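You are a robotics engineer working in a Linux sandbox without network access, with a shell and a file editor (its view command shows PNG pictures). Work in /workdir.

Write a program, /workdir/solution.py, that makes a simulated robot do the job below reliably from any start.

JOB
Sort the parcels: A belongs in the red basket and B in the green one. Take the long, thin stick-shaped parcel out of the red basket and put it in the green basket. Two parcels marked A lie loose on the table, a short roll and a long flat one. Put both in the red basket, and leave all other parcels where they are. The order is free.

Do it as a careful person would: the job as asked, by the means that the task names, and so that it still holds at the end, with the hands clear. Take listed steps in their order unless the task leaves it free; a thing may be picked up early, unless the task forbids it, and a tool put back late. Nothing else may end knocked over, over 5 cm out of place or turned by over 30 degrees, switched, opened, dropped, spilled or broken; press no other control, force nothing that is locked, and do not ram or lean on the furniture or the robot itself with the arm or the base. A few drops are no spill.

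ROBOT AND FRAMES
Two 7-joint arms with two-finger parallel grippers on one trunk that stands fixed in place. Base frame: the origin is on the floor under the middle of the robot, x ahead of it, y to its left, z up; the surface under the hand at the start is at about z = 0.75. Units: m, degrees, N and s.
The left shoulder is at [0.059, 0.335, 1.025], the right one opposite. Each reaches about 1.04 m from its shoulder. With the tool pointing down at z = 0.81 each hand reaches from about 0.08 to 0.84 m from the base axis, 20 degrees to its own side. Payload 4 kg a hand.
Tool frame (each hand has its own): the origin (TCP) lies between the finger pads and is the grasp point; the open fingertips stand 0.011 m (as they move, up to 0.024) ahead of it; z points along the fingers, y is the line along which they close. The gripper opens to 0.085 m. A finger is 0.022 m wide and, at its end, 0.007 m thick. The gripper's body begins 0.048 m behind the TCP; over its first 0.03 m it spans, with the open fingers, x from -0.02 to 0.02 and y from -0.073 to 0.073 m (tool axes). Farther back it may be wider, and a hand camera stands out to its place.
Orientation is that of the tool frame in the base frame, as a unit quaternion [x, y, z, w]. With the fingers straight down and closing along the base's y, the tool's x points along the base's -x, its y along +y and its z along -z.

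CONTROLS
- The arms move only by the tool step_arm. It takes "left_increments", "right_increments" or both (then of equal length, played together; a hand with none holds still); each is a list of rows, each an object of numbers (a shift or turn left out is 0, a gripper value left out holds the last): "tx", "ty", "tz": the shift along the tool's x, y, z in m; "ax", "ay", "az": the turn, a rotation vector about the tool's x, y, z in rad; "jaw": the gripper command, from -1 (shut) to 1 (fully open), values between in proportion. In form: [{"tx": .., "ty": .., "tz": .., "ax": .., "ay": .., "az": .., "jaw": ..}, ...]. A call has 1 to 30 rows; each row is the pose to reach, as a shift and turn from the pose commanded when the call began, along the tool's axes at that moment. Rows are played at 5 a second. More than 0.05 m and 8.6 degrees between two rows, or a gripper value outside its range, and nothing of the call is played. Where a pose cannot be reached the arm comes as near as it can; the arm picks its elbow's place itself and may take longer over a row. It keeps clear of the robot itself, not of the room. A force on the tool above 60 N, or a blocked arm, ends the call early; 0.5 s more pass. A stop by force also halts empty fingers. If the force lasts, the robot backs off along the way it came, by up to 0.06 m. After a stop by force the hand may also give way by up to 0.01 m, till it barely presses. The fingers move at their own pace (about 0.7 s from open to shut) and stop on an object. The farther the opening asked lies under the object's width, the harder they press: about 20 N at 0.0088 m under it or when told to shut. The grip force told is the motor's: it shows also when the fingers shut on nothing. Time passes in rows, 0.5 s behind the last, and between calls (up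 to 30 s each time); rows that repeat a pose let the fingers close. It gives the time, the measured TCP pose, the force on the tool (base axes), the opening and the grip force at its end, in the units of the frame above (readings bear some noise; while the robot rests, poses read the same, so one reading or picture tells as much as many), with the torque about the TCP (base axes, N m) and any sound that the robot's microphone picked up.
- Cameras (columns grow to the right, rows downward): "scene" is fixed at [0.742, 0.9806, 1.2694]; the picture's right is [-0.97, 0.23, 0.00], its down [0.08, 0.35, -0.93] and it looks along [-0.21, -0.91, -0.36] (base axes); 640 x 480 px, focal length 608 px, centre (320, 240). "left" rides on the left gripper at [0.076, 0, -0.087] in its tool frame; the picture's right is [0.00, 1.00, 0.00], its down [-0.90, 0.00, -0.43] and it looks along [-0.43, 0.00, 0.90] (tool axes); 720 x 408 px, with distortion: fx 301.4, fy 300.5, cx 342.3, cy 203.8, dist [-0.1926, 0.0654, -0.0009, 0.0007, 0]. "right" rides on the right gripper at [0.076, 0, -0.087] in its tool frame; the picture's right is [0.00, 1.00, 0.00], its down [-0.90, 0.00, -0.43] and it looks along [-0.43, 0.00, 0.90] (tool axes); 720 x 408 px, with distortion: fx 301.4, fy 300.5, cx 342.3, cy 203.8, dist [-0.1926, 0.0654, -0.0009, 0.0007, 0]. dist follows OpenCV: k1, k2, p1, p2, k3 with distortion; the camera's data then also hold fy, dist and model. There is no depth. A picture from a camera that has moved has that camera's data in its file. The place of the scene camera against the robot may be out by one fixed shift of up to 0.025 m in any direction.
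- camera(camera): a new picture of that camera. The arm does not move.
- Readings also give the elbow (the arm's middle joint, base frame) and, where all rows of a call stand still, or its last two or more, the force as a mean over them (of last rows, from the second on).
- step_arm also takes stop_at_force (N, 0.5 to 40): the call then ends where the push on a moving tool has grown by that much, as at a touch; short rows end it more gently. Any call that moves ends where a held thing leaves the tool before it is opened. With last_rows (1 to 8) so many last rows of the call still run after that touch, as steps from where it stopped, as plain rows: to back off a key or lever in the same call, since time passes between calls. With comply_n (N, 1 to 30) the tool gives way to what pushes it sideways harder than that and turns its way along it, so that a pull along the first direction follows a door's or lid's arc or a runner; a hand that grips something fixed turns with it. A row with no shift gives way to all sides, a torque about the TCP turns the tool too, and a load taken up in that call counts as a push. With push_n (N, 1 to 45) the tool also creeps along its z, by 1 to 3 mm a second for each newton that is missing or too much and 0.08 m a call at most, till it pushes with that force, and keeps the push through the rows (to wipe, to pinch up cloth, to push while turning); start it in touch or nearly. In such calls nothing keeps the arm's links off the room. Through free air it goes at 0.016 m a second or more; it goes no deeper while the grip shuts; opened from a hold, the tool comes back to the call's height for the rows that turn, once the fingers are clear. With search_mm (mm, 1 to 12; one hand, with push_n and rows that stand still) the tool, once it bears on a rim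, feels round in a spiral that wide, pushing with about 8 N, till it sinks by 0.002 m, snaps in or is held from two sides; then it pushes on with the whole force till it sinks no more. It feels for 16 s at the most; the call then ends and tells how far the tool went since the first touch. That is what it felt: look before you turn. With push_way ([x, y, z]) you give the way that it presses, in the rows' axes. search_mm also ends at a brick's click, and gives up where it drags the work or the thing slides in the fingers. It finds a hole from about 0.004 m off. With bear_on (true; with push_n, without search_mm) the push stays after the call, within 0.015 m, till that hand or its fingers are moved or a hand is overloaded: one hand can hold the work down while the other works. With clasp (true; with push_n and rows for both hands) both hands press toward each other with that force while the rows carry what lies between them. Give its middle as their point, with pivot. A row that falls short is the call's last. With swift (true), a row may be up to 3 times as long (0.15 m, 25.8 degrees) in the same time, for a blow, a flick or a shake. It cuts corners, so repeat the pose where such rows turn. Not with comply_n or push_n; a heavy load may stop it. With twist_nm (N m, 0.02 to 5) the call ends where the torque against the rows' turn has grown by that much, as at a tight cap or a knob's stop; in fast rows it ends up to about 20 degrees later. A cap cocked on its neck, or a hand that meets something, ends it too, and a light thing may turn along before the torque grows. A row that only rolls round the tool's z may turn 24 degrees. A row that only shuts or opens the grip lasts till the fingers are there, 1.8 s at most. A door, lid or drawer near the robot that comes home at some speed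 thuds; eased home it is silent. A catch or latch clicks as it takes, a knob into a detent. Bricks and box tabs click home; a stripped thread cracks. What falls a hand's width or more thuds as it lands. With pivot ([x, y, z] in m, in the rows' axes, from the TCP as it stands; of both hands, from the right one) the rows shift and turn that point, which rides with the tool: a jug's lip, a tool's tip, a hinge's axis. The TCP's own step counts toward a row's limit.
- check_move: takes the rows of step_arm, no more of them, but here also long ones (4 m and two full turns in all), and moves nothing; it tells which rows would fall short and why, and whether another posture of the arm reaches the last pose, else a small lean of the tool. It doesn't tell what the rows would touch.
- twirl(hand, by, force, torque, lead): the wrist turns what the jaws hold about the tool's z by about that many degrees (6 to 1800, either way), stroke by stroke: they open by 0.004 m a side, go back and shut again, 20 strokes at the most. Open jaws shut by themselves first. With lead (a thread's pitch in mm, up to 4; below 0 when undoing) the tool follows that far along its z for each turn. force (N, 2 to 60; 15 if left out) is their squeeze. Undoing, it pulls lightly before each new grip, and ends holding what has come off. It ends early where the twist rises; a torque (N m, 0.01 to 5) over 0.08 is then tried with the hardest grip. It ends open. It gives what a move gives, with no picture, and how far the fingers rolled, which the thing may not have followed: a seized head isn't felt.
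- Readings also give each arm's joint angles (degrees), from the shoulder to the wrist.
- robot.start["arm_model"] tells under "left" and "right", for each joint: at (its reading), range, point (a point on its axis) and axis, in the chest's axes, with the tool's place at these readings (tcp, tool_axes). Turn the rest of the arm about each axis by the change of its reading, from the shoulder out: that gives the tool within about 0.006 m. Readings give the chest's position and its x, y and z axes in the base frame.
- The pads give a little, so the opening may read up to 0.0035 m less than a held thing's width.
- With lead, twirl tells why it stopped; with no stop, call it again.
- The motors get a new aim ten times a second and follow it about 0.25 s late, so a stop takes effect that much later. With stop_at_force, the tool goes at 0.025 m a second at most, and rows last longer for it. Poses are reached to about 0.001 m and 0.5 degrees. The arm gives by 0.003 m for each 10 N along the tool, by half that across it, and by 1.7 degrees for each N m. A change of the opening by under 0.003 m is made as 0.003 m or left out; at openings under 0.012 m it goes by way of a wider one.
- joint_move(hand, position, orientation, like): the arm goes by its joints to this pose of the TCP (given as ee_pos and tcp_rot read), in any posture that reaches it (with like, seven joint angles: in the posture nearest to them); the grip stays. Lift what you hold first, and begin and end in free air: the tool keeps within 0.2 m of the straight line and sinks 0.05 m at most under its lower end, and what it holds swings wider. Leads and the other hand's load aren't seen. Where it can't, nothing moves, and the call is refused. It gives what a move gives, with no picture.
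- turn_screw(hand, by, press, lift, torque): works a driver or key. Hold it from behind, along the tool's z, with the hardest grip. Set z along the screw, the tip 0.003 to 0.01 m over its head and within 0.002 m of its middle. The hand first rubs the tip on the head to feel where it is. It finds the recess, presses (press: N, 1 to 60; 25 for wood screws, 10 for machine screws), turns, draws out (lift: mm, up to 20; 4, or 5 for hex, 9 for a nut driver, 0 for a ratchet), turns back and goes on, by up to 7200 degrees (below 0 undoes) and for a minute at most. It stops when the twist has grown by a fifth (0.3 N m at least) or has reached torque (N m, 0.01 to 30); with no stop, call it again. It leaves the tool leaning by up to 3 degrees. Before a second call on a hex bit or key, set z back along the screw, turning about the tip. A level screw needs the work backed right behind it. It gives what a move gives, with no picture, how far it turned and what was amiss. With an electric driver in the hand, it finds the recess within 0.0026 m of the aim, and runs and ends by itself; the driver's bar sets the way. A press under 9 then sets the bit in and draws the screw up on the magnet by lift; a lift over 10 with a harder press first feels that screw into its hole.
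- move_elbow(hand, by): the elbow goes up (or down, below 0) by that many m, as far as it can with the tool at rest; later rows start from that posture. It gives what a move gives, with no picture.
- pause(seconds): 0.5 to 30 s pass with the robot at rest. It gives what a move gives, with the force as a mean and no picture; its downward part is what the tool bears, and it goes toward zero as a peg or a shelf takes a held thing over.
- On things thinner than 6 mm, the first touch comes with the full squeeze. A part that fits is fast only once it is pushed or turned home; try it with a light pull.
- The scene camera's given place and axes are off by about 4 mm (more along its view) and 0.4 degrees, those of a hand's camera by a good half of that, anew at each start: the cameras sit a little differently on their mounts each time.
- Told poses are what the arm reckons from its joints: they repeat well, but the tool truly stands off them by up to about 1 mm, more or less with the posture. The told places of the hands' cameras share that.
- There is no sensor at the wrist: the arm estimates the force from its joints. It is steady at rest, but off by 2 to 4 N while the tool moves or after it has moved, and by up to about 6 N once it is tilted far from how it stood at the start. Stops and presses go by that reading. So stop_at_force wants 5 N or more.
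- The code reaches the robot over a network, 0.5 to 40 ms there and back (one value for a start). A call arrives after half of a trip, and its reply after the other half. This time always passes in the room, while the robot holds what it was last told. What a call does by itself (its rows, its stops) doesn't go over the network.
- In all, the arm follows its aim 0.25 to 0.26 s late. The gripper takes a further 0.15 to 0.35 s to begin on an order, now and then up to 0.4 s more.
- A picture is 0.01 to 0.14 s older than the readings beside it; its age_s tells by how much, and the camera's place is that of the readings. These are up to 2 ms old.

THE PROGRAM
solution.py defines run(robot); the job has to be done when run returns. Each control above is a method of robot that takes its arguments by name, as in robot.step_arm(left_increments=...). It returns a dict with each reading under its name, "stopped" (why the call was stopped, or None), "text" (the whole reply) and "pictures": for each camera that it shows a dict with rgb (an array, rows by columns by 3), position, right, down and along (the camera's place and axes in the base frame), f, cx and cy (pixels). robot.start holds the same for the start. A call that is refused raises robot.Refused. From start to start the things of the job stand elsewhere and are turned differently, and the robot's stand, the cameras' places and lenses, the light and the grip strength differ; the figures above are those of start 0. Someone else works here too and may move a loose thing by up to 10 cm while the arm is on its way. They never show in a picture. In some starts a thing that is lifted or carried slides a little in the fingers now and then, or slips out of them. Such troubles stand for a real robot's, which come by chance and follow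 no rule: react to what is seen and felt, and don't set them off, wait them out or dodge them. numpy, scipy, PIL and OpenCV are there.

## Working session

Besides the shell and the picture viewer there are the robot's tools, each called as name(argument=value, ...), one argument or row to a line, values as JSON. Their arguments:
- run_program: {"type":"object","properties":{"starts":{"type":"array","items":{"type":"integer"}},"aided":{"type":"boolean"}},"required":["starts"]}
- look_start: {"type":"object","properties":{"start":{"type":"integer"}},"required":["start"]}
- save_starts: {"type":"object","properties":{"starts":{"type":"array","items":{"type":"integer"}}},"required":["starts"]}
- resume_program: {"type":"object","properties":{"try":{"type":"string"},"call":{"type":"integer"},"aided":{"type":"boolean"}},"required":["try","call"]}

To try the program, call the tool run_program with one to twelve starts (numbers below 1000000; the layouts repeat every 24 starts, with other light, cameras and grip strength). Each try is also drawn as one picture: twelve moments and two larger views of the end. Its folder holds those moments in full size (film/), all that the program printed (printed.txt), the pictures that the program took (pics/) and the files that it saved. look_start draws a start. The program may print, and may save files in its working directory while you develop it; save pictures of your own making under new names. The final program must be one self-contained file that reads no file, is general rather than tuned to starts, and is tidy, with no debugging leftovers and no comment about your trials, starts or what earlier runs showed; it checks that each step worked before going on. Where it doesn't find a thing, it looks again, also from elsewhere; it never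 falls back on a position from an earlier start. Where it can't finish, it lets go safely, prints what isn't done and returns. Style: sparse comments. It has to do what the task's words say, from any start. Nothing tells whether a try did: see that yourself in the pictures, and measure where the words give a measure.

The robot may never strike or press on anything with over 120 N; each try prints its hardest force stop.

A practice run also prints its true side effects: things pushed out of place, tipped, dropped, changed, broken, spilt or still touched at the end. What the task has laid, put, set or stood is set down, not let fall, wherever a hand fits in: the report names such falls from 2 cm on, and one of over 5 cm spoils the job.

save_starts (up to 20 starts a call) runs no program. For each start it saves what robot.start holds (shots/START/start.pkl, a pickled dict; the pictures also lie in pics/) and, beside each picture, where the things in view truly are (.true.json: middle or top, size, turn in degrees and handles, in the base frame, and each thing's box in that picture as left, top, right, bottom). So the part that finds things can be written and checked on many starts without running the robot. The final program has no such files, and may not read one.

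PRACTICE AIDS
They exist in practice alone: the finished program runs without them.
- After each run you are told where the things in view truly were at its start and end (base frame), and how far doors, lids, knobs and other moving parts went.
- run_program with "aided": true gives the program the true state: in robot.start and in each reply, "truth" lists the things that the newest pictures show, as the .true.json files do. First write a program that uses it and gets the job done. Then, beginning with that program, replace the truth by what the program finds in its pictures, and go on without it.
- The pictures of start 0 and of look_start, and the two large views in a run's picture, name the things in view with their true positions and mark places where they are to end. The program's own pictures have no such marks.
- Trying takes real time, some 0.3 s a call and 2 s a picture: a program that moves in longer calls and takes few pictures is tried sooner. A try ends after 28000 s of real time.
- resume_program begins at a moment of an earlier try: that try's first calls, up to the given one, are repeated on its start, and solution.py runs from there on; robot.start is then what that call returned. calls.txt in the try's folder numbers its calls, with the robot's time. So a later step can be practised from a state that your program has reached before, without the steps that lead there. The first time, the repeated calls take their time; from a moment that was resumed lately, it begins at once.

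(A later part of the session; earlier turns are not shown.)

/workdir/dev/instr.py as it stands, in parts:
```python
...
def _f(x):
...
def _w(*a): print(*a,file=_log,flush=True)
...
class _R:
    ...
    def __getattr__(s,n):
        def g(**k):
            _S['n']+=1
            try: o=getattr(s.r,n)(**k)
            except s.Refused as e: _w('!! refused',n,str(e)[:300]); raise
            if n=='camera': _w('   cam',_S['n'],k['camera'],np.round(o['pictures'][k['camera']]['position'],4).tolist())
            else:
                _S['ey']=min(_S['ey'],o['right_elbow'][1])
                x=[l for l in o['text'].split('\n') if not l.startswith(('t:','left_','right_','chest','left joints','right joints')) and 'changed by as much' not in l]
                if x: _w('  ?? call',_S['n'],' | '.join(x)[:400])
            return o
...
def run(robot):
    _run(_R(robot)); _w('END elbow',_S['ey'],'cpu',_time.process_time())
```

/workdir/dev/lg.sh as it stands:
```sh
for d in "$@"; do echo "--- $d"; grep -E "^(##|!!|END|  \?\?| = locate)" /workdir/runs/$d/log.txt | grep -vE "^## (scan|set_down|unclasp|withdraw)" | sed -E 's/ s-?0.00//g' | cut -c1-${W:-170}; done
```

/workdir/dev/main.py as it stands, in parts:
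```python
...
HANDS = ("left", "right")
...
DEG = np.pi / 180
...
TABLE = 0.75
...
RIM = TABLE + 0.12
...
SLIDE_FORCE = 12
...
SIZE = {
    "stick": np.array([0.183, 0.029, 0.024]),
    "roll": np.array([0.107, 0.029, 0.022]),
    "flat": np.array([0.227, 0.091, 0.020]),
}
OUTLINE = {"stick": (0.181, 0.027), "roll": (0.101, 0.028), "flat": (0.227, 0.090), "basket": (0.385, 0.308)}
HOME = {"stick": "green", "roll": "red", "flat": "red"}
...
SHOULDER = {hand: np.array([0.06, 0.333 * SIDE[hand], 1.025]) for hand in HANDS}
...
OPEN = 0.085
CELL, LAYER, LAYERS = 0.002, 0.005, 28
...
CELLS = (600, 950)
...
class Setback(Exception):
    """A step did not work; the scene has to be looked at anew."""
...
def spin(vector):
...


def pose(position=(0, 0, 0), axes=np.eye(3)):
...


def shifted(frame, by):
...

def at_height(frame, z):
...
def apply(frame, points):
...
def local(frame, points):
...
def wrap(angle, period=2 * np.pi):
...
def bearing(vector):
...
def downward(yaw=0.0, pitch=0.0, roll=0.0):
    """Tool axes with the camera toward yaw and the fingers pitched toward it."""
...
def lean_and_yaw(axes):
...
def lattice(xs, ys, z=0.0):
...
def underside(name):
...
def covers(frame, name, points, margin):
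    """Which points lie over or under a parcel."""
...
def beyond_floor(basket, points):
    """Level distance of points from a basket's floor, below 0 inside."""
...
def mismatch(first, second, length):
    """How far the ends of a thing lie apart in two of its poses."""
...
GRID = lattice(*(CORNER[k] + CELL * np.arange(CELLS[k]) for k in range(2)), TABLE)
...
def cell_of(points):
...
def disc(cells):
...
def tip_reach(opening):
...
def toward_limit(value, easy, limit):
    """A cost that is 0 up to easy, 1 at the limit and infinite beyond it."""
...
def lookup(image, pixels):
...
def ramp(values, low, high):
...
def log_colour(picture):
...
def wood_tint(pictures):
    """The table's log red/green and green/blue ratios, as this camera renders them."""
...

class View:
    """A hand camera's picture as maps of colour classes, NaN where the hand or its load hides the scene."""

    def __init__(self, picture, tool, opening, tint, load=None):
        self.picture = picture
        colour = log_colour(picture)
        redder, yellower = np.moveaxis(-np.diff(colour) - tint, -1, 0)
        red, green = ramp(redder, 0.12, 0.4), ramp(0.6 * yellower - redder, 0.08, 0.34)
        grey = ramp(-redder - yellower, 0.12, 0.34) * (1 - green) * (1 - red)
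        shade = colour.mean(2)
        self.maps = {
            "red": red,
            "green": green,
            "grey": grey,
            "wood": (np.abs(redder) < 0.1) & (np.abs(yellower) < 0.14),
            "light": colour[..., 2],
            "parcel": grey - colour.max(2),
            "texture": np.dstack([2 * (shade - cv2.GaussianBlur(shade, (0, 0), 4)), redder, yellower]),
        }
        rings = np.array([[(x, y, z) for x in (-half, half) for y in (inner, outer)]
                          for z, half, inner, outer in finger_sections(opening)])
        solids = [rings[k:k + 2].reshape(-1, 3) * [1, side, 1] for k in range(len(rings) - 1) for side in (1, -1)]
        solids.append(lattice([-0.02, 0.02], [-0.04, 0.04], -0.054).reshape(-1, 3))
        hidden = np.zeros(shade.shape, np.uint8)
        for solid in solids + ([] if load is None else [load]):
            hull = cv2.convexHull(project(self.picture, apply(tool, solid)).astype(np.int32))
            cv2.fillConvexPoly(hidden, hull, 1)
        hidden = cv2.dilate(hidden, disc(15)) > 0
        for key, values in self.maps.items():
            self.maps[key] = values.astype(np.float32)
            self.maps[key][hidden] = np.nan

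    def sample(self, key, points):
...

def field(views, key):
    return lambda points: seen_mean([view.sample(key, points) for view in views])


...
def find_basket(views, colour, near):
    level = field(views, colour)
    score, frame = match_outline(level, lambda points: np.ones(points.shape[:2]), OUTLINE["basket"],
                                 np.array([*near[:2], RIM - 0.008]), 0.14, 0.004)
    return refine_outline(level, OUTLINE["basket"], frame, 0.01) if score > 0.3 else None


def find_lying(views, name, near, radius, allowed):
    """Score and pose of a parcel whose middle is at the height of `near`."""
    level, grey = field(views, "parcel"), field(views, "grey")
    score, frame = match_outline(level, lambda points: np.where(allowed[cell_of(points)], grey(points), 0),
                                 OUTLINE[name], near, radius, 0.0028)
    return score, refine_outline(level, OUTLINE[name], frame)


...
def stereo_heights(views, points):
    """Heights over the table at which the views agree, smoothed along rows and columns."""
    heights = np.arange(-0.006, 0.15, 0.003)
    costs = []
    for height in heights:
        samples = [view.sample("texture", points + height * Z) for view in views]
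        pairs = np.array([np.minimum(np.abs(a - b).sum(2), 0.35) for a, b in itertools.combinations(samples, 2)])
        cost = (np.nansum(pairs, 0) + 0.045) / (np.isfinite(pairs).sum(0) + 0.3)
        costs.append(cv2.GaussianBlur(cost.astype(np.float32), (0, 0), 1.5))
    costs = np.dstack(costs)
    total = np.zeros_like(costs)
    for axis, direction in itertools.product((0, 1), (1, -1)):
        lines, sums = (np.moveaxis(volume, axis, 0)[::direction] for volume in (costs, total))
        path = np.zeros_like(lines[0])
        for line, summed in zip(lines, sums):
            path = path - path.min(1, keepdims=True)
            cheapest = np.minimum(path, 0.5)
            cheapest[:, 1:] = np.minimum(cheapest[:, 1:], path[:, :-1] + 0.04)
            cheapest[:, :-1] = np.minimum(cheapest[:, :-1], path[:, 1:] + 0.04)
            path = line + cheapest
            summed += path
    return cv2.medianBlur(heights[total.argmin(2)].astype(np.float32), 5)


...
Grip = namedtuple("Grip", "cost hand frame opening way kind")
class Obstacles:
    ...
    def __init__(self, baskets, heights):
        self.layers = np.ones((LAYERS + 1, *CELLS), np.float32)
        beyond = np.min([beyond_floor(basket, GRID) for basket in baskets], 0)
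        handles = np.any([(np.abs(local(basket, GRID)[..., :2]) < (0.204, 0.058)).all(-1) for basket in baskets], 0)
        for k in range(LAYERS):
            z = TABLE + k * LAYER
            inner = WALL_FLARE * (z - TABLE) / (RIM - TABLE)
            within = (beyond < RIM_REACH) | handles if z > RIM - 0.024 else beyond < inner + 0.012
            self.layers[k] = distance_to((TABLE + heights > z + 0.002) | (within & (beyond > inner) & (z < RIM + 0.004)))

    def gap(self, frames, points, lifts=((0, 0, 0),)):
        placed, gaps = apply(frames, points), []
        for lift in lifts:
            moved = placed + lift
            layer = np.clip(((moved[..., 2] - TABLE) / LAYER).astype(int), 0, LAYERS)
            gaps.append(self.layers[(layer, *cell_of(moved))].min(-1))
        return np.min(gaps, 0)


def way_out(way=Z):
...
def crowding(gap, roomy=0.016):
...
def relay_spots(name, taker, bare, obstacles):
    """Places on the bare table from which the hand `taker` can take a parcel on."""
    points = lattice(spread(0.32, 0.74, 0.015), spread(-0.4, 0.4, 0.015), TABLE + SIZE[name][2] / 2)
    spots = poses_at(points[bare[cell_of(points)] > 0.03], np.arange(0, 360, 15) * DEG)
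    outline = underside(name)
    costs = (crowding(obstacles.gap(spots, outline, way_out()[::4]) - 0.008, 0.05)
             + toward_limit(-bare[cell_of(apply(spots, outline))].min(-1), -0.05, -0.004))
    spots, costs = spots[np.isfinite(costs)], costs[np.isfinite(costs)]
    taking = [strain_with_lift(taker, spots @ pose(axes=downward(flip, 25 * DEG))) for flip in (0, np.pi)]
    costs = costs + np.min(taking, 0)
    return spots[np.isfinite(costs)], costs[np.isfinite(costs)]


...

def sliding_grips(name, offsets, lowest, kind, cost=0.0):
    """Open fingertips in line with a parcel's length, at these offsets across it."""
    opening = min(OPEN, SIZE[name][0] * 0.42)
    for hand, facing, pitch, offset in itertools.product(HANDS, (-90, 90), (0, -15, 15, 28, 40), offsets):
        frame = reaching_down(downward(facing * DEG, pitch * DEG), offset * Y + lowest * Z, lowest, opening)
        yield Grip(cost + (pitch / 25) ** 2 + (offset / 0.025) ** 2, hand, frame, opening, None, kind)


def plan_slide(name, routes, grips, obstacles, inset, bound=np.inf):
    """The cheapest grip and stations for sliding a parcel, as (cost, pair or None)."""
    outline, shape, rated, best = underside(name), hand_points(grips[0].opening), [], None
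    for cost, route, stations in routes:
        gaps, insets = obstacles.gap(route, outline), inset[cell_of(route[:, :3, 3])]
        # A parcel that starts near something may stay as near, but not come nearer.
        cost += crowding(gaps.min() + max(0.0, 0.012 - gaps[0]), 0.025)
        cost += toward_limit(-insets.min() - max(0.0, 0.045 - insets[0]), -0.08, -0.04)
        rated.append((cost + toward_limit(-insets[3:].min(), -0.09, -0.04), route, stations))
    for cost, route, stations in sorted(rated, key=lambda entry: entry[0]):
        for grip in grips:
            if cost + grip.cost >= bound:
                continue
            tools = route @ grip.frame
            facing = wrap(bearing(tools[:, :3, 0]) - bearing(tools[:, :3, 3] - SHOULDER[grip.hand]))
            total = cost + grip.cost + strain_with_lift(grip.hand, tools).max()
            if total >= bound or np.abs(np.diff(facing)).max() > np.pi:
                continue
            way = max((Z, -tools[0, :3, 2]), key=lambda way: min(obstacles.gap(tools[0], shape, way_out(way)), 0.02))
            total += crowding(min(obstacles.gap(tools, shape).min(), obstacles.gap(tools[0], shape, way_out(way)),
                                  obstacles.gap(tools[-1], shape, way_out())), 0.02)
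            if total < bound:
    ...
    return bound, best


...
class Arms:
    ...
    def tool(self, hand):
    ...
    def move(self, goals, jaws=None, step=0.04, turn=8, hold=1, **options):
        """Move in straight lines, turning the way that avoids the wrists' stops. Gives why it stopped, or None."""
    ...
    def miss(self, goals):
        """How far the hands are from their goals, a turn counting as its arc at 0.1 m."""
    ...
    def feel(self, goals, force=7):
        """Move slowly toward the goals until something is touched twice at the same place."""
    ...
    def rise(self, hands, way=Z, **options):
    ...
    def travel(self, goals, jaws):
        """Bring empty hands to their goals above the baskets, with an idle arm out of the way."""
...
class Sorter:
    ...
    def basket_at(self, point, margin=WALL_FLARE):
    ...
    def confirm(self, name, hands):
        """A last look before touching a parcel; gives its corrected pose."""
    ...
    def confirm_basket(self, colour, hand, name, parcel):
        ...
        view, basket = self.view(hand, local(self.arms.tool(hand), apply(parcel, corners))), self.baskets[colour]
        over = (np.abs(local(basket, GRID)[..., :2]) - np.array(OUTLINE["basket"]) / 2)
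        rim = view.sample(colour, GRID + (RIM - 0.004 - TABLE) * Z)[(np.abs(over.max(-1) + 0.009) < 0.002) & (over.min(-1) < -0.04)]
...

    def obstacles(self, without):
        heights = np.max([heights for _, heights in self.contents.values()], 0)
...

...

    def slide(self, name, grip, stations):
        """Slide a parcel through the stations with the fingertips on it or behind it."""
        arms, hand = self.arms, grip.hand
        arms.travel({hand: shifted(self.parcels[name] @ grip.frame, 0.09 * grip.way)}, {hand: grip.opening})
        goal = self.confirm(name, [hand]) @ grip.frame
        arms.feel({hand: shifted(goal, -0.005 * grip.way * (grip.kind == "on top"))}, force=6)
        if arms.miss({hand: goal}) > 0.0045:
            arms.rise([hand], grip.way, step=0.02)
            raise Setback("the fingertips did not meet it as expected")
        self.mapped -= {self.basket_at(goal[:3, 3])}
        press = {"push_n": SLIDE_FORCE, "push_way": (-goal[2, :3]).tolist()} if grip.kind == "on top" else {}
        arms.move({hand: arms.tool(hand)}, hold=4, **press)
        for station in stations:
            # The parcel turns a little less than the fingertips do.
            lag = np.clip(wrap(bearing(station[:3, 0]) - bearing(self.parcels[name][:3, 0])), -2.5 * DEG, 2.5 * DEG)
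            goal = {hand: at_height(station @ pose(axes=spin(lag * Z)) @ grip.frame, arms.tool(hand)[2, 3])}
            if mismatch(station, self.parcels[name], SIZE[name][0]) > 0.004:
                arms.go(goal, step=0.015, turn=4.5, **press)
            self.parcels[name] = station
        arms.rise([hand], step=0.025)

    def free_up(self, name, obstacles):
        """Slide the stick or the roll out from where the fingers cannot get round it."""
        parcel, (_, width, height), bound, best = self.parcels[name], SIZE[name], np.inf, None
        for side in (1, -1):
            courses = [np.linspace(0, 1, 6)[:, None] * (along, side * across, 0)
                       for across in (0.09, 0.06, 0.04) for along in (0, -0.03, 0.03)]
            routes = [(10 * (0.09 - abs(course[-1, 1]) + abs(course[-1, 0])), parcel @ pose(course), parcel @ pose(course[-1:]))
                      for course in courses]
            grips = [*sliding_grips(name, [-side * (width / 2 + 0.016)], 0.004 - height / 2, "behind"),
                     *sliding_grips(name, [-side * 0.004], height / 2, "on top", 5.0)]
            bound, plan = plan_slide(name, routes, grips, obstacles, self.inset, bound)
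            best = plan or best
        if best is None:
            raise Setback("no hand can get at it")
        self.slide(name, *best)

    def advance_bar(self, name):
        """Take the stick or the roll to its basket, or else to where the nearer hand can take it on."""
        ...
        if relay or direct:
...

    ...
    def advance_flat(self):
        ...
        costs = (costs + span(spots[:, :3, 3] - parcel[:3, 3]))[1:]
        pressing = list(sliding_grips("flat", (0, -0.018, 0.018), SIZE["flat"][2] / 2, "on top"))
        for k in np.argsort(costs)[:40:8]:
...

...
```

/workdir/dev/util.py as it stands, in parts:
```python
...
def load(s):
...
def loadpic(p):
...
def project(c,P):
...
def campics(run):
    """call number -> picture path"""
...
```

View /tmp/v.png

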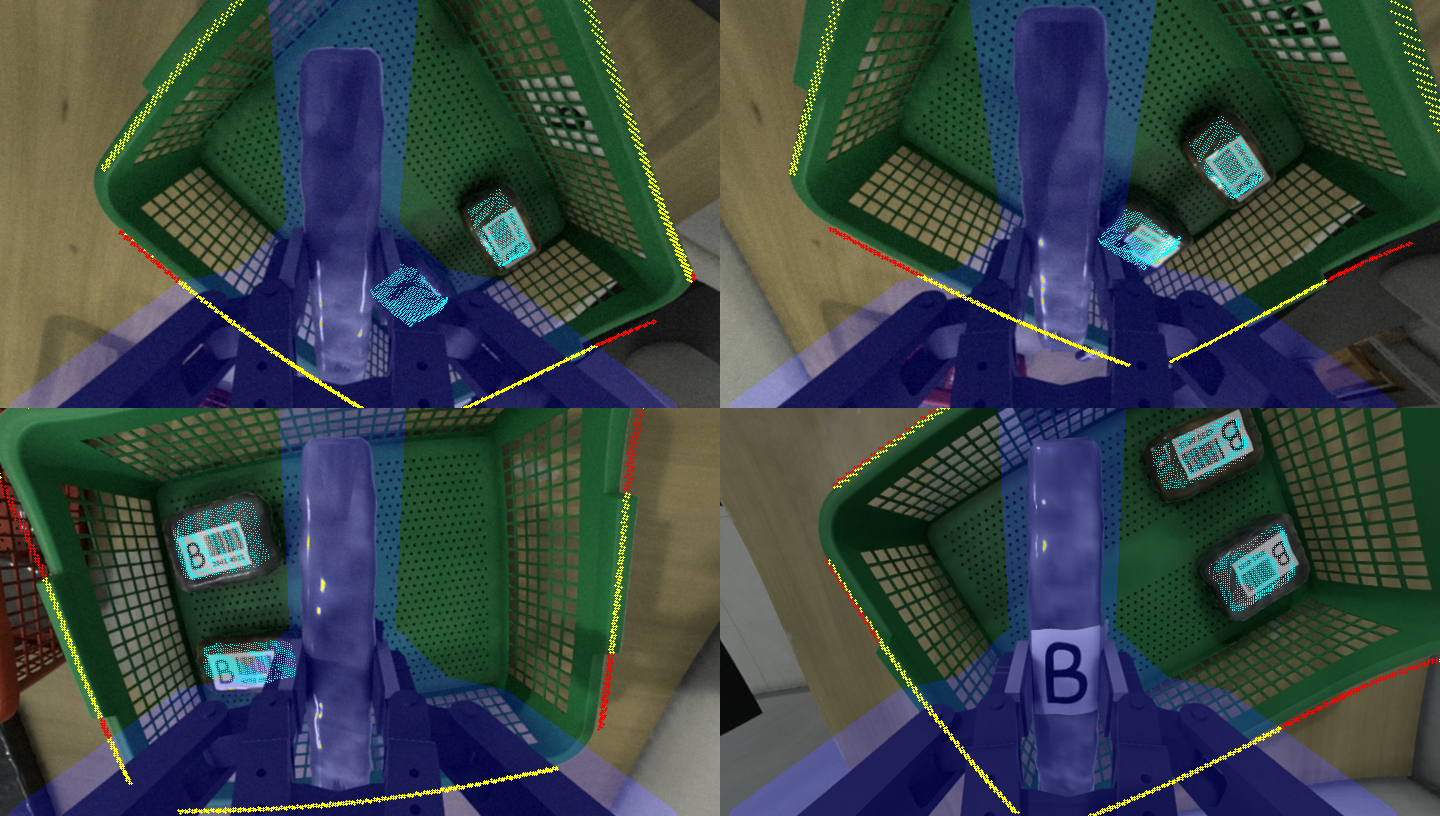

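```bash
cd /workdir/dev; cat >> util.py <<'EOF'
def toolof(p):
    R=np.stack([p['right'],p['down'],p['along']],1)@np.array([[0,1,0],[-.9026,0,-.4305],[-.4305,0,.9026]])
    T=np.eye(4); T[:3,:3]=R; T[:3,3]=p['position']-R@np.array([0.076,0,-0.087]); return T
def truth(s):
    return json.load(open(glob.glob(f'/workdir/runs/00[56]_start{s%24}')[0]+'/truth.json'))
EOF
cat > t4.py <<'EOF'
from util import *
import main as M
from main import *
rows={}
for s in (25,26,29,33,34,36):
    run=f'010_start{s}'; cp=campics(run); th=truth(s)
    tints={'right':wood_tint([loadpic(cp[k]) for k in (5,8)]),'left':wood_tint([loadpic(cp[k]) for k in (4,7)])}
    for c,f in list(cp.items())[:70]:
        p=loadpic(f); tool=toolof(p)
        v=View(p,tool,.085 if tool[2,3]>.95 else .04,tints['left' if 'left' in f else 'right'])
        for col in ('red','green'):
            t=th[col+' basket']; ctr=t.get('top') or t['centre']
            B=pose([ctr[0],ctr[1],.862],spin(t['yaw']*DEG*Z)); cam=local(B,p['position'])
            for ax in (0,1):
                for sg in (1,-1):
                    for al in (-.09,.09):
                        half=OUTLINE['basket'][ax]/2; a=np.linspace(half-.03,half+.03,121)
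                        P=np.zeros((10,121,3)); P[...,ax]=sg*a; P[...,1-ax]=al+np.linspace(-.008,.008,10)[:,None]
                        pr=v.sample(col,apply(B,P)).mean(0); w=v.sample('wood',apply(B,P)).mean(0)
                        if not np.isfinite(pr).all() or pr[-8:].max()>.2 or pr.max()<.9 or w[-8:].min()<.7: continue
                        e=a[np.where(pr>.5)[0].max()]
                        rows.setdefault((col,ax),[]).append(((e-sg*cam[ax])/cam[2],e))
for k,r in rows.items():
    r=np.array(r); print(k,len(r))
    for lo in np.arange(-1.5,2,.25):
        m=(r[:,0]>=lo)&(r[:,0]<lo+.25)
        if m.sum()>2: print(f'   tan {r[m,0].mean():.2f} n {m.sum()} edge {np.median(r[m,1]):.4f} sd {r[m,1].std():.4f}')
EOF
python3 t4.py
```

```text
('red', 0) 159
   tan 0.14 n 5 edge 0.1935 sd 0.0006
   tan 0.37 n 8 edge 0.1950 sd 0.0016
   tan 0.66 n 78 edge 0.1920 sd 0.0016
   tan 0.86 n 67 edge 0.1925 sd 0.0017
('red', 1) 212
   tan -0.54 n 14 edge 0.1697 sd 0.0024
   tan -0.37 n 59 edge 0.1625 sd 0.0066
   tan -0.15 n 5 edge 0.1540 sd 0.0024
   tan 0.15 n 18 edge 0.1573 sd 0.0020
   tan 0.41 n 51 edge 0.1560 sd 0.0024
   tan 0.60 n 59 edge 0.1545 sd 0.0030
   tan 0.78 n 6 edge 0.1522 sd 0.0020
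('green', 1) 190
   tan -0.40 n 4 edge 0.1717 sd 0.0050
   tan -0.15 n 11 edge 0.1600 sd 0.0017
   tan 0.14 n 10 edge 0.1560 sd 0.0017
   tan 0.41 n 43 edge 0.1525 sd 0.0014
   tan 0.58 n 91 edge 0.1510 sd 0.0015
   tan 0.77 n 28 edge 0.1500 sd 0.0017
('green', 0) 156
   tan -0.13 n 6 edge 0.1980 sd 0.0035
   tan 0.17 n 3 edge 0.1975 sd 0.0022
   tan 0.43 n 6 edge 0.1918 sd 0.0031
   tan 0.65 n 79 edge 0.1880 sd 0.0030
   tan 0.85 n 49 edge 0.1855 sd 0.0025
   tan 1.06 n 5 edge 0.1880 sd 0.0031
```

```bash
cd /workdir/dev; cp main.py main_v1.py; cat > ed.py <<'EOF'
class Ed:
    def __init__(s,p='/workdir/dev/main.py'): s.p=p; s.s=open(p).read()
    def rep(s,a,b):
        assert s.s.count(a)==1,(s.s.count(a),a); s.s=s.s.replace(a,b)
    def between(s,a,b,new):
        assert s.s.count(a)==1,(s.s.count(a),a); i=s.s.index(a); j=s.s.index(b,i); s.s=s.s[:i]+new+s.s[j:]
    def save(s): open(s.p,'w').write(s.s)
EOF
python3 - <<'EOF'
from ed import Ed
e=Ed()
e.between('class View:','        rings = np.array(','''class View:
    """A hand camera's picture in log colours, NaN where the hand or its load hides the scene."""

    def __init__(self, picture, tool, opening, tint, load=None):
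        self.picture, self.tint, self.colour = picture, tint, log_colour(picture)
''')
e.rep('np.zeros(shade.shape, np.uint8)','np.zeros(self.colour.shape[:2], np.uint8)')
e.between('        hidden = cv2.dilate(hidden, disc(15)) > 0','def field(','''        self.colour[cv2.dilate(hidden, disc(15)) > 0] = np.nan

    def sample(self, key, points):
        colour = lookup(self.colour, project(self.picture, points))
        redder, yellower = np.moveaxis(-np.diff(colour) - self.tint, -1, 0)
        red, green = ramp(redder, 0.12, 0.4), ramp(0.6 * yellower - redder, 0.08, 0.34)
        grey = ramp(-redder - yellower, 0.12, 0.34) * (1 - green) * (1 - red)
        wood = ramp(np.maximum(np.abs(redder) / 0.1, np.abs(yellower) / 0.14), 1.05, 0.95)
        return {"red": red, "green": green, "grey": grey, "wood": wood, "light": colour[..., 2],
                "parcel": grey - colour.max(-1)}[key]

    def texture(self):
        shade = log_colour(self.picture).mean(2)
        return np.dstack([2 * (shade - cv2.GaussianBlur(shade, (0, 0), 4)), np.diff(self.colour)])


''')
e.between('    costs = []\n    for height in heights:','    total = np.zeros_like(costs)','''    textures = [view.texture() for view in views]
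    costs = np.zeros(points.shape[:2] + heights.shape, np.float32)
    for k, height in enumerate(heights):
        samples = [lookup(texture, project(view.picture, points + height * Z)) for view, texture in zip(views, textures)]
        pairs = np.array([np.minimum(np.abs(a - b).sum(2), 0.35) for a, b in itertools.combinations(samples, 2)])
        costs[..., k] = cv2.GaussianBlur((np.nansum(pairs, 0) + 0.045) / (np.isfinite(pairs).sum(0) + 0.3), (0, 0), 1.5)
''')
e.rep('"basket": (0.385, 0.308)}','"basket": (0.393, 0.314)}\nRIM_EDGE = {"red": TABLE + 0.108, "green": TABLE + 0.101}')
e.rep('np.array([*near[:2], RIM - 0.008])','np.array([*near[:2], RIM_EDGE[colour]])')
e.rep('self.layers = np.ones((LAYERS + 1, *CELLS), np.float32)','self.layers = np.ones((LAYERS + 1, *CELLS), np.float16)')
e.rep('''        placed, gaps = apply(frames, points), []
''','''        if frames.size * len(points) > 1e6:
            return np.concatenate([self.gap(half, points, lifts) for half in np.array_split(frames, 2)])
        placed, gaps = apply(frames, points), []
''')
e.rep('        return np.min(gaps, 0)\n','        return np.min(gaps, 0).astype(float)\n')
e.rep('''    outline = underside(name)
    costs = (crowding(obstacles.gap(spots, outline, way_out()[::4]) - 0.008, 0.05)
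             + toward_limit(-bare[cell_of(apply(spots, outline))].min(-1), -0.05, -0.004))
''','''    ends = np.array([X, -X]) * SIZE[name][0] / 2
    costs = (crowding(obstacles.gap(spots, underside(name), way_out()[::4]) - 0.008, 0.05)
             + toward_limit(-bare[cell_of(apply(spots, ends))].min(-1), -0.06, -0.014))
''')
e.between('        over = (np.abs(local(basket, GRID)[..., :2]) - np.array(OUTLINE["basket"]) / 2)','    def obstacles(','''        if not matches_map(view, colour, basket, self.contents[colour][1] * ~covers(self.parcels[name], name, GRID, 0.01)):
            self.failures["moved"] += 1
            if self.failures["moved"] < 3:
                raise Setback(f"the {colour} basket or something in it has moved")

''')
e.rep('''def find_lying(''','''def matches_map(view, colour, basket, heights):
    """Whether a view from above a basket shows its rim and its parcels where they are thought to be."""
    sides = lattice([-1, 1], np.linspace(-0.75, 0.75, 60))
    ring = np.concatenate([sides, sides[..., [1, 0, 2]]])
    inner, outer = (view.sample(colour, apply(basket, ring * (np.r_[OUTLINE["basket"], 0] / 2 + out))) for out in (-0.014, 0.022))
    heights = cv2.erode(heights, disc(9))
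    tops = view.sample(colour, (GRID + heights[..., None] * Z)[::2, ::2])[heights[::2, ::2] > 0]
    misplaced = np.sum(inner < 0.5) + np.sum(outer > 0.5)
    return misplaced < 8 + 0.2 * np.isfinite(inner).sum() and np.sum(tops > 0.5) * (2 * CELL) ** 2 < 0.0015


def find_lying(''')
e.save()
EOF
cat > t5.py <<'EOF'
from util import *
import main as M,resource,time
from main import *
for s in (25,26,29,30,33,34,36):
    run=f'010_start{s}'; cp=campics(run); th=truth(s); log=open(f'/workdir/runs/{run}/log.txt').read().split('\n')
    tints={'right':wood_tint([loadpic(cp[k]) for k in (5,8)]),'left':wood_tint([loadpic(cp[k]) for k in (4,7)])}
    out=[]
    for i,l in enumerate(log):
        m=re.search(r'confirm_basket (\w+) (\w+) (\w+) P\(([-.\d]+),([-.\d]+),([-.\d]+) y([-\d]+)',l)
        if not m: continue
        c=int(log[i-1].split()[1]); col,hand,name=m.groups()[:3]; v=[float(x) for x in m.groups()[3:]]
        p=loadpic(cp[c]); tool=toolof(p); parcel=pose(v[:3],spin(v[3]*DEG*Z))
        corners = np.array(list(itertools.product((-1, 1), repeat=3))) * (SIZE[name] / 2 + (0.015, 0.003, 0.006))
        view=View(p,tool,.03*(name!='flat'),tints[hand],local(tool,apply(parcel,corners)))
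        t=th[col+' basket']; ctr=t.get('top') or t['centre']; B=pose([ctr[0],ctr[1],RIM_EDGE[col]],spin(t['yaw']*DEG*Z))
        z=np.zeros(CELLS,np.float32)
        out.append(name[0]+':'+''.join(str(sum(not matches_map(view,col,shifted(B,d*spin(a*Z)@X),z) for a in np.arange(4)*1.57+.3)) for d in (.005,.03,.06)))
    print(s,out)
print(resource.getrusage(0).ru_maxrss/1e3)
EOF
python3 t5.py
```

```text
25 ['s:022', 's:033', 's:043', 'r:024', 'f:034']
26 ['s:044', 's:044', 's:044', 's:044', 's:044', 's:044', 'r:034', 'f:024']
29 ['s:042', 's:044', 's:042', 's:044', 's:032', 's:022', 's:023', 's:022', 's:134', 'r:024', 'f:024']
30 ['s:044', 'r:034']
33 ['s:044', 'r:034', 'f:024']
34 ['r:024', 'f:034']
36 ['s:044', 'r:044', 'f:034']
138.688
```

```bash
cd /workdir/dev; python3 - <<'EOF'
from ed import Ed
e=Ed()
e.between('def sliding_grips(','def plan_slide(','''def sliding_grips(name, offsets):
    """Open fingertips pressing on a parcel, in line with its length and at these offsets across it."""
    opening, top, grips = min(OPEN, SIZE[name][0] * 0.42), SIZE[name][2] / 2, []
    for hand, facing, pitch, offset in itertools.product(HANDS, (-90, 90), (0, -15, 15, -28, 28, 40), offsets):
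        axes = downward(facing * DEG, pitch * DEG)
        frame = pose(offset * Y + top * Z - axes @ (-0.011 * np.sign(pitch), 0, tip_reach(opening)), axes)
        grips.append(Grip((pitch / 25) ** 2 + (offset / 0.025) ** 2, hand, frame, opening, None, "slide"))
    return grips


''')
e.between('    def slide(self','    def advance_bar(','''    def slide(self, name, grip, stations):
        """Press the fingertips on a parcel and slide it through the stations."""
        arms, hand = self.arms, grip.hand
        arms.travel({hand: shifted(self.parcels[name] @ grip.frame, 0.09 * grip.way)}, {hand: grip.opening})
        goal = self.confirm(name, [hand]) @ grip.frame
        arms.feel({hand: shifted(goal, -0.005 * grip.way)}, force=6)
        if arms.miss({hand: goal}) > 0.008:
            arms.rise([hand], grip.way, step=0.02)
            raise Setback("the fingertips did not meet it as expected")
        self.mapped -= {self.basket_at(goal[:3, 3])}
        press = {"push_n": SLIDE_FORCE[name], "push_way": (-goal[2, :3]).tolist()}
        arms.move({hand: arms.tool(hand)}, hold=4, **press)
        for station in stations:
            # The parcel turns a little less than the fingertips do.
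            lag = np.clip(wrap(bearing(station[:3, 0]) - bearing(self.parcels[name][:3, 0])), -2.5 * DEG, 2.5 * DEG)
            goal = at_height(station @ pose(axes=spin(lag * Z)) @ grip.frame, arms.tool(hand)[2, 3])
            far = mismatch(station, self.parcels[name], SIZE[name][0]) > 0.004
            if far and arms.move({hand: goal}, step=0.015, turn=4.5, **press):
                break
            self.parcels[name] = station
        self.parcels[name] = arms.tool(hand) @ np.linalg.inv(grip.frame)
        arms.rise([hand], step=0.025)

    def free_up(self, name, obstacles):
        """Slide the stick or the roll out from where the fingers cannot get round it."""
        parcel, bound, best = self.parcels[name], np.inf, None
        for heading in np.arange(0, 360, 30) * DEG:
            way = spin(heading * Z) @ X
            courses = [parcel @ pose(np.outer(np.linspace(0, length, 6), way)) for length in (0.09, 0.06, 0.04)]
            routes = [(60 * max(0.0, 0.08 - obstacles.gap(course[-1], np.zeros((1, 3)), way_out())), course, course[-1:])
                      for course in courses]
            bound, plan = plan_slide(name, routes, sliding_grips(name, [-0.005 * way[1]]), obstacles, self.inset, bound)
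            best = plan or best
        if best is None:
            raise Setback("no hand can get at it")
        self.slide(name, *best)

''')
e.rep('pressing = list(sliding_grips("flat", (0, -0.018, 0.018), SIZE["flat"][2] / 2, "on top"))','pressing = sliding_grips("flat", (0, -0.018, 0.018))')
e.save()
e=Ed('/workdir/dev/instr.py')
e.rep('''            if n=='camera': _w(''','''            for t in o.get('truth') or []:
                if 'centre' in t and 'yaw' in t and _S.get(t['name'],None)!=(v:=(t['centre'],t['yaw'],t.get('tilt'))):
                    old=_S.get(t['name']); _S[t['name']]=v
                    if old and (np.abs(np.array(old[0])-v[0]).max()>.003 or abs(old[1]-v[1])>3): _w('  TT',t['name'],*v,t.get('foot_top_z'),'call',_S['n'])
            if n=='camera': _w(''')
e.rep("'cpu',_time.process_time())","'cpu',round(_time.process_time()),'MB',__import__('resource').getrusage(0).ru_maxrss//1000)")
e.save()
EOF
cat > drop.py <<'EOF'

_mv=Arms.move; _carry=Sorter.carry; _D={'stick':2,'roll':2}
def _c(self,name,*a):
    _D['s']=self; _D['name']=name
    _D.setdefault('rng',np.random.default_rng(int(self.arms.robot.start['pictures']['left']['rgb'].astype(int).sum())))
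    return _carry(self,name,*a)
def _m(self,goals,jaws=None,**k):
    name=_D.get('name')
    if k.get('turn')==6 and k.get('hold')==2 and _D[name]>0:
        (hand,goal),=goals.items(); a=self.tool(hand); ends=[]
        for f in (a,goal):
            (lean,yaw),ahead=lean_and_yaw(f[:3,:3]),bearing(f[:3,3]-SHOULDER[hand]); ends.append(np.r_[f[:3,3],lean,ahead+wrap(yaw-ahead)])
        vs=np.linspace(*ends,60)
        ok=np.any([np.abs(beyond_floor(b,vs[:,:3])-.025)<.055 for b in _D['s'].baskets.values()],0)
        if ok.any():
            _D[name]-=1; v=vs[_D['rng'].choice(np.where(ok)[0])]; g={hand:pose(v[:3],spin(v[3:6])@downward(v[6]))}
            if not _mv(self,g,None,**k):
                _w('## DROP',name,_f(g)); _mv(self,g,{hand:.045},hold=4); _mv(self,g,{hand:0},hold=4)
            return 'dropped'
    return _mv(self,goals,jaws,**k)
Arms.move=_m; Sorter.carry=_c
EOF
sed -i 's/| = locate)/|  TT| = locate)/' lg.sh; python3 -c "import main"; cat main.py instr.py drop.py > ../solution.py
```

```text
(no output)
```

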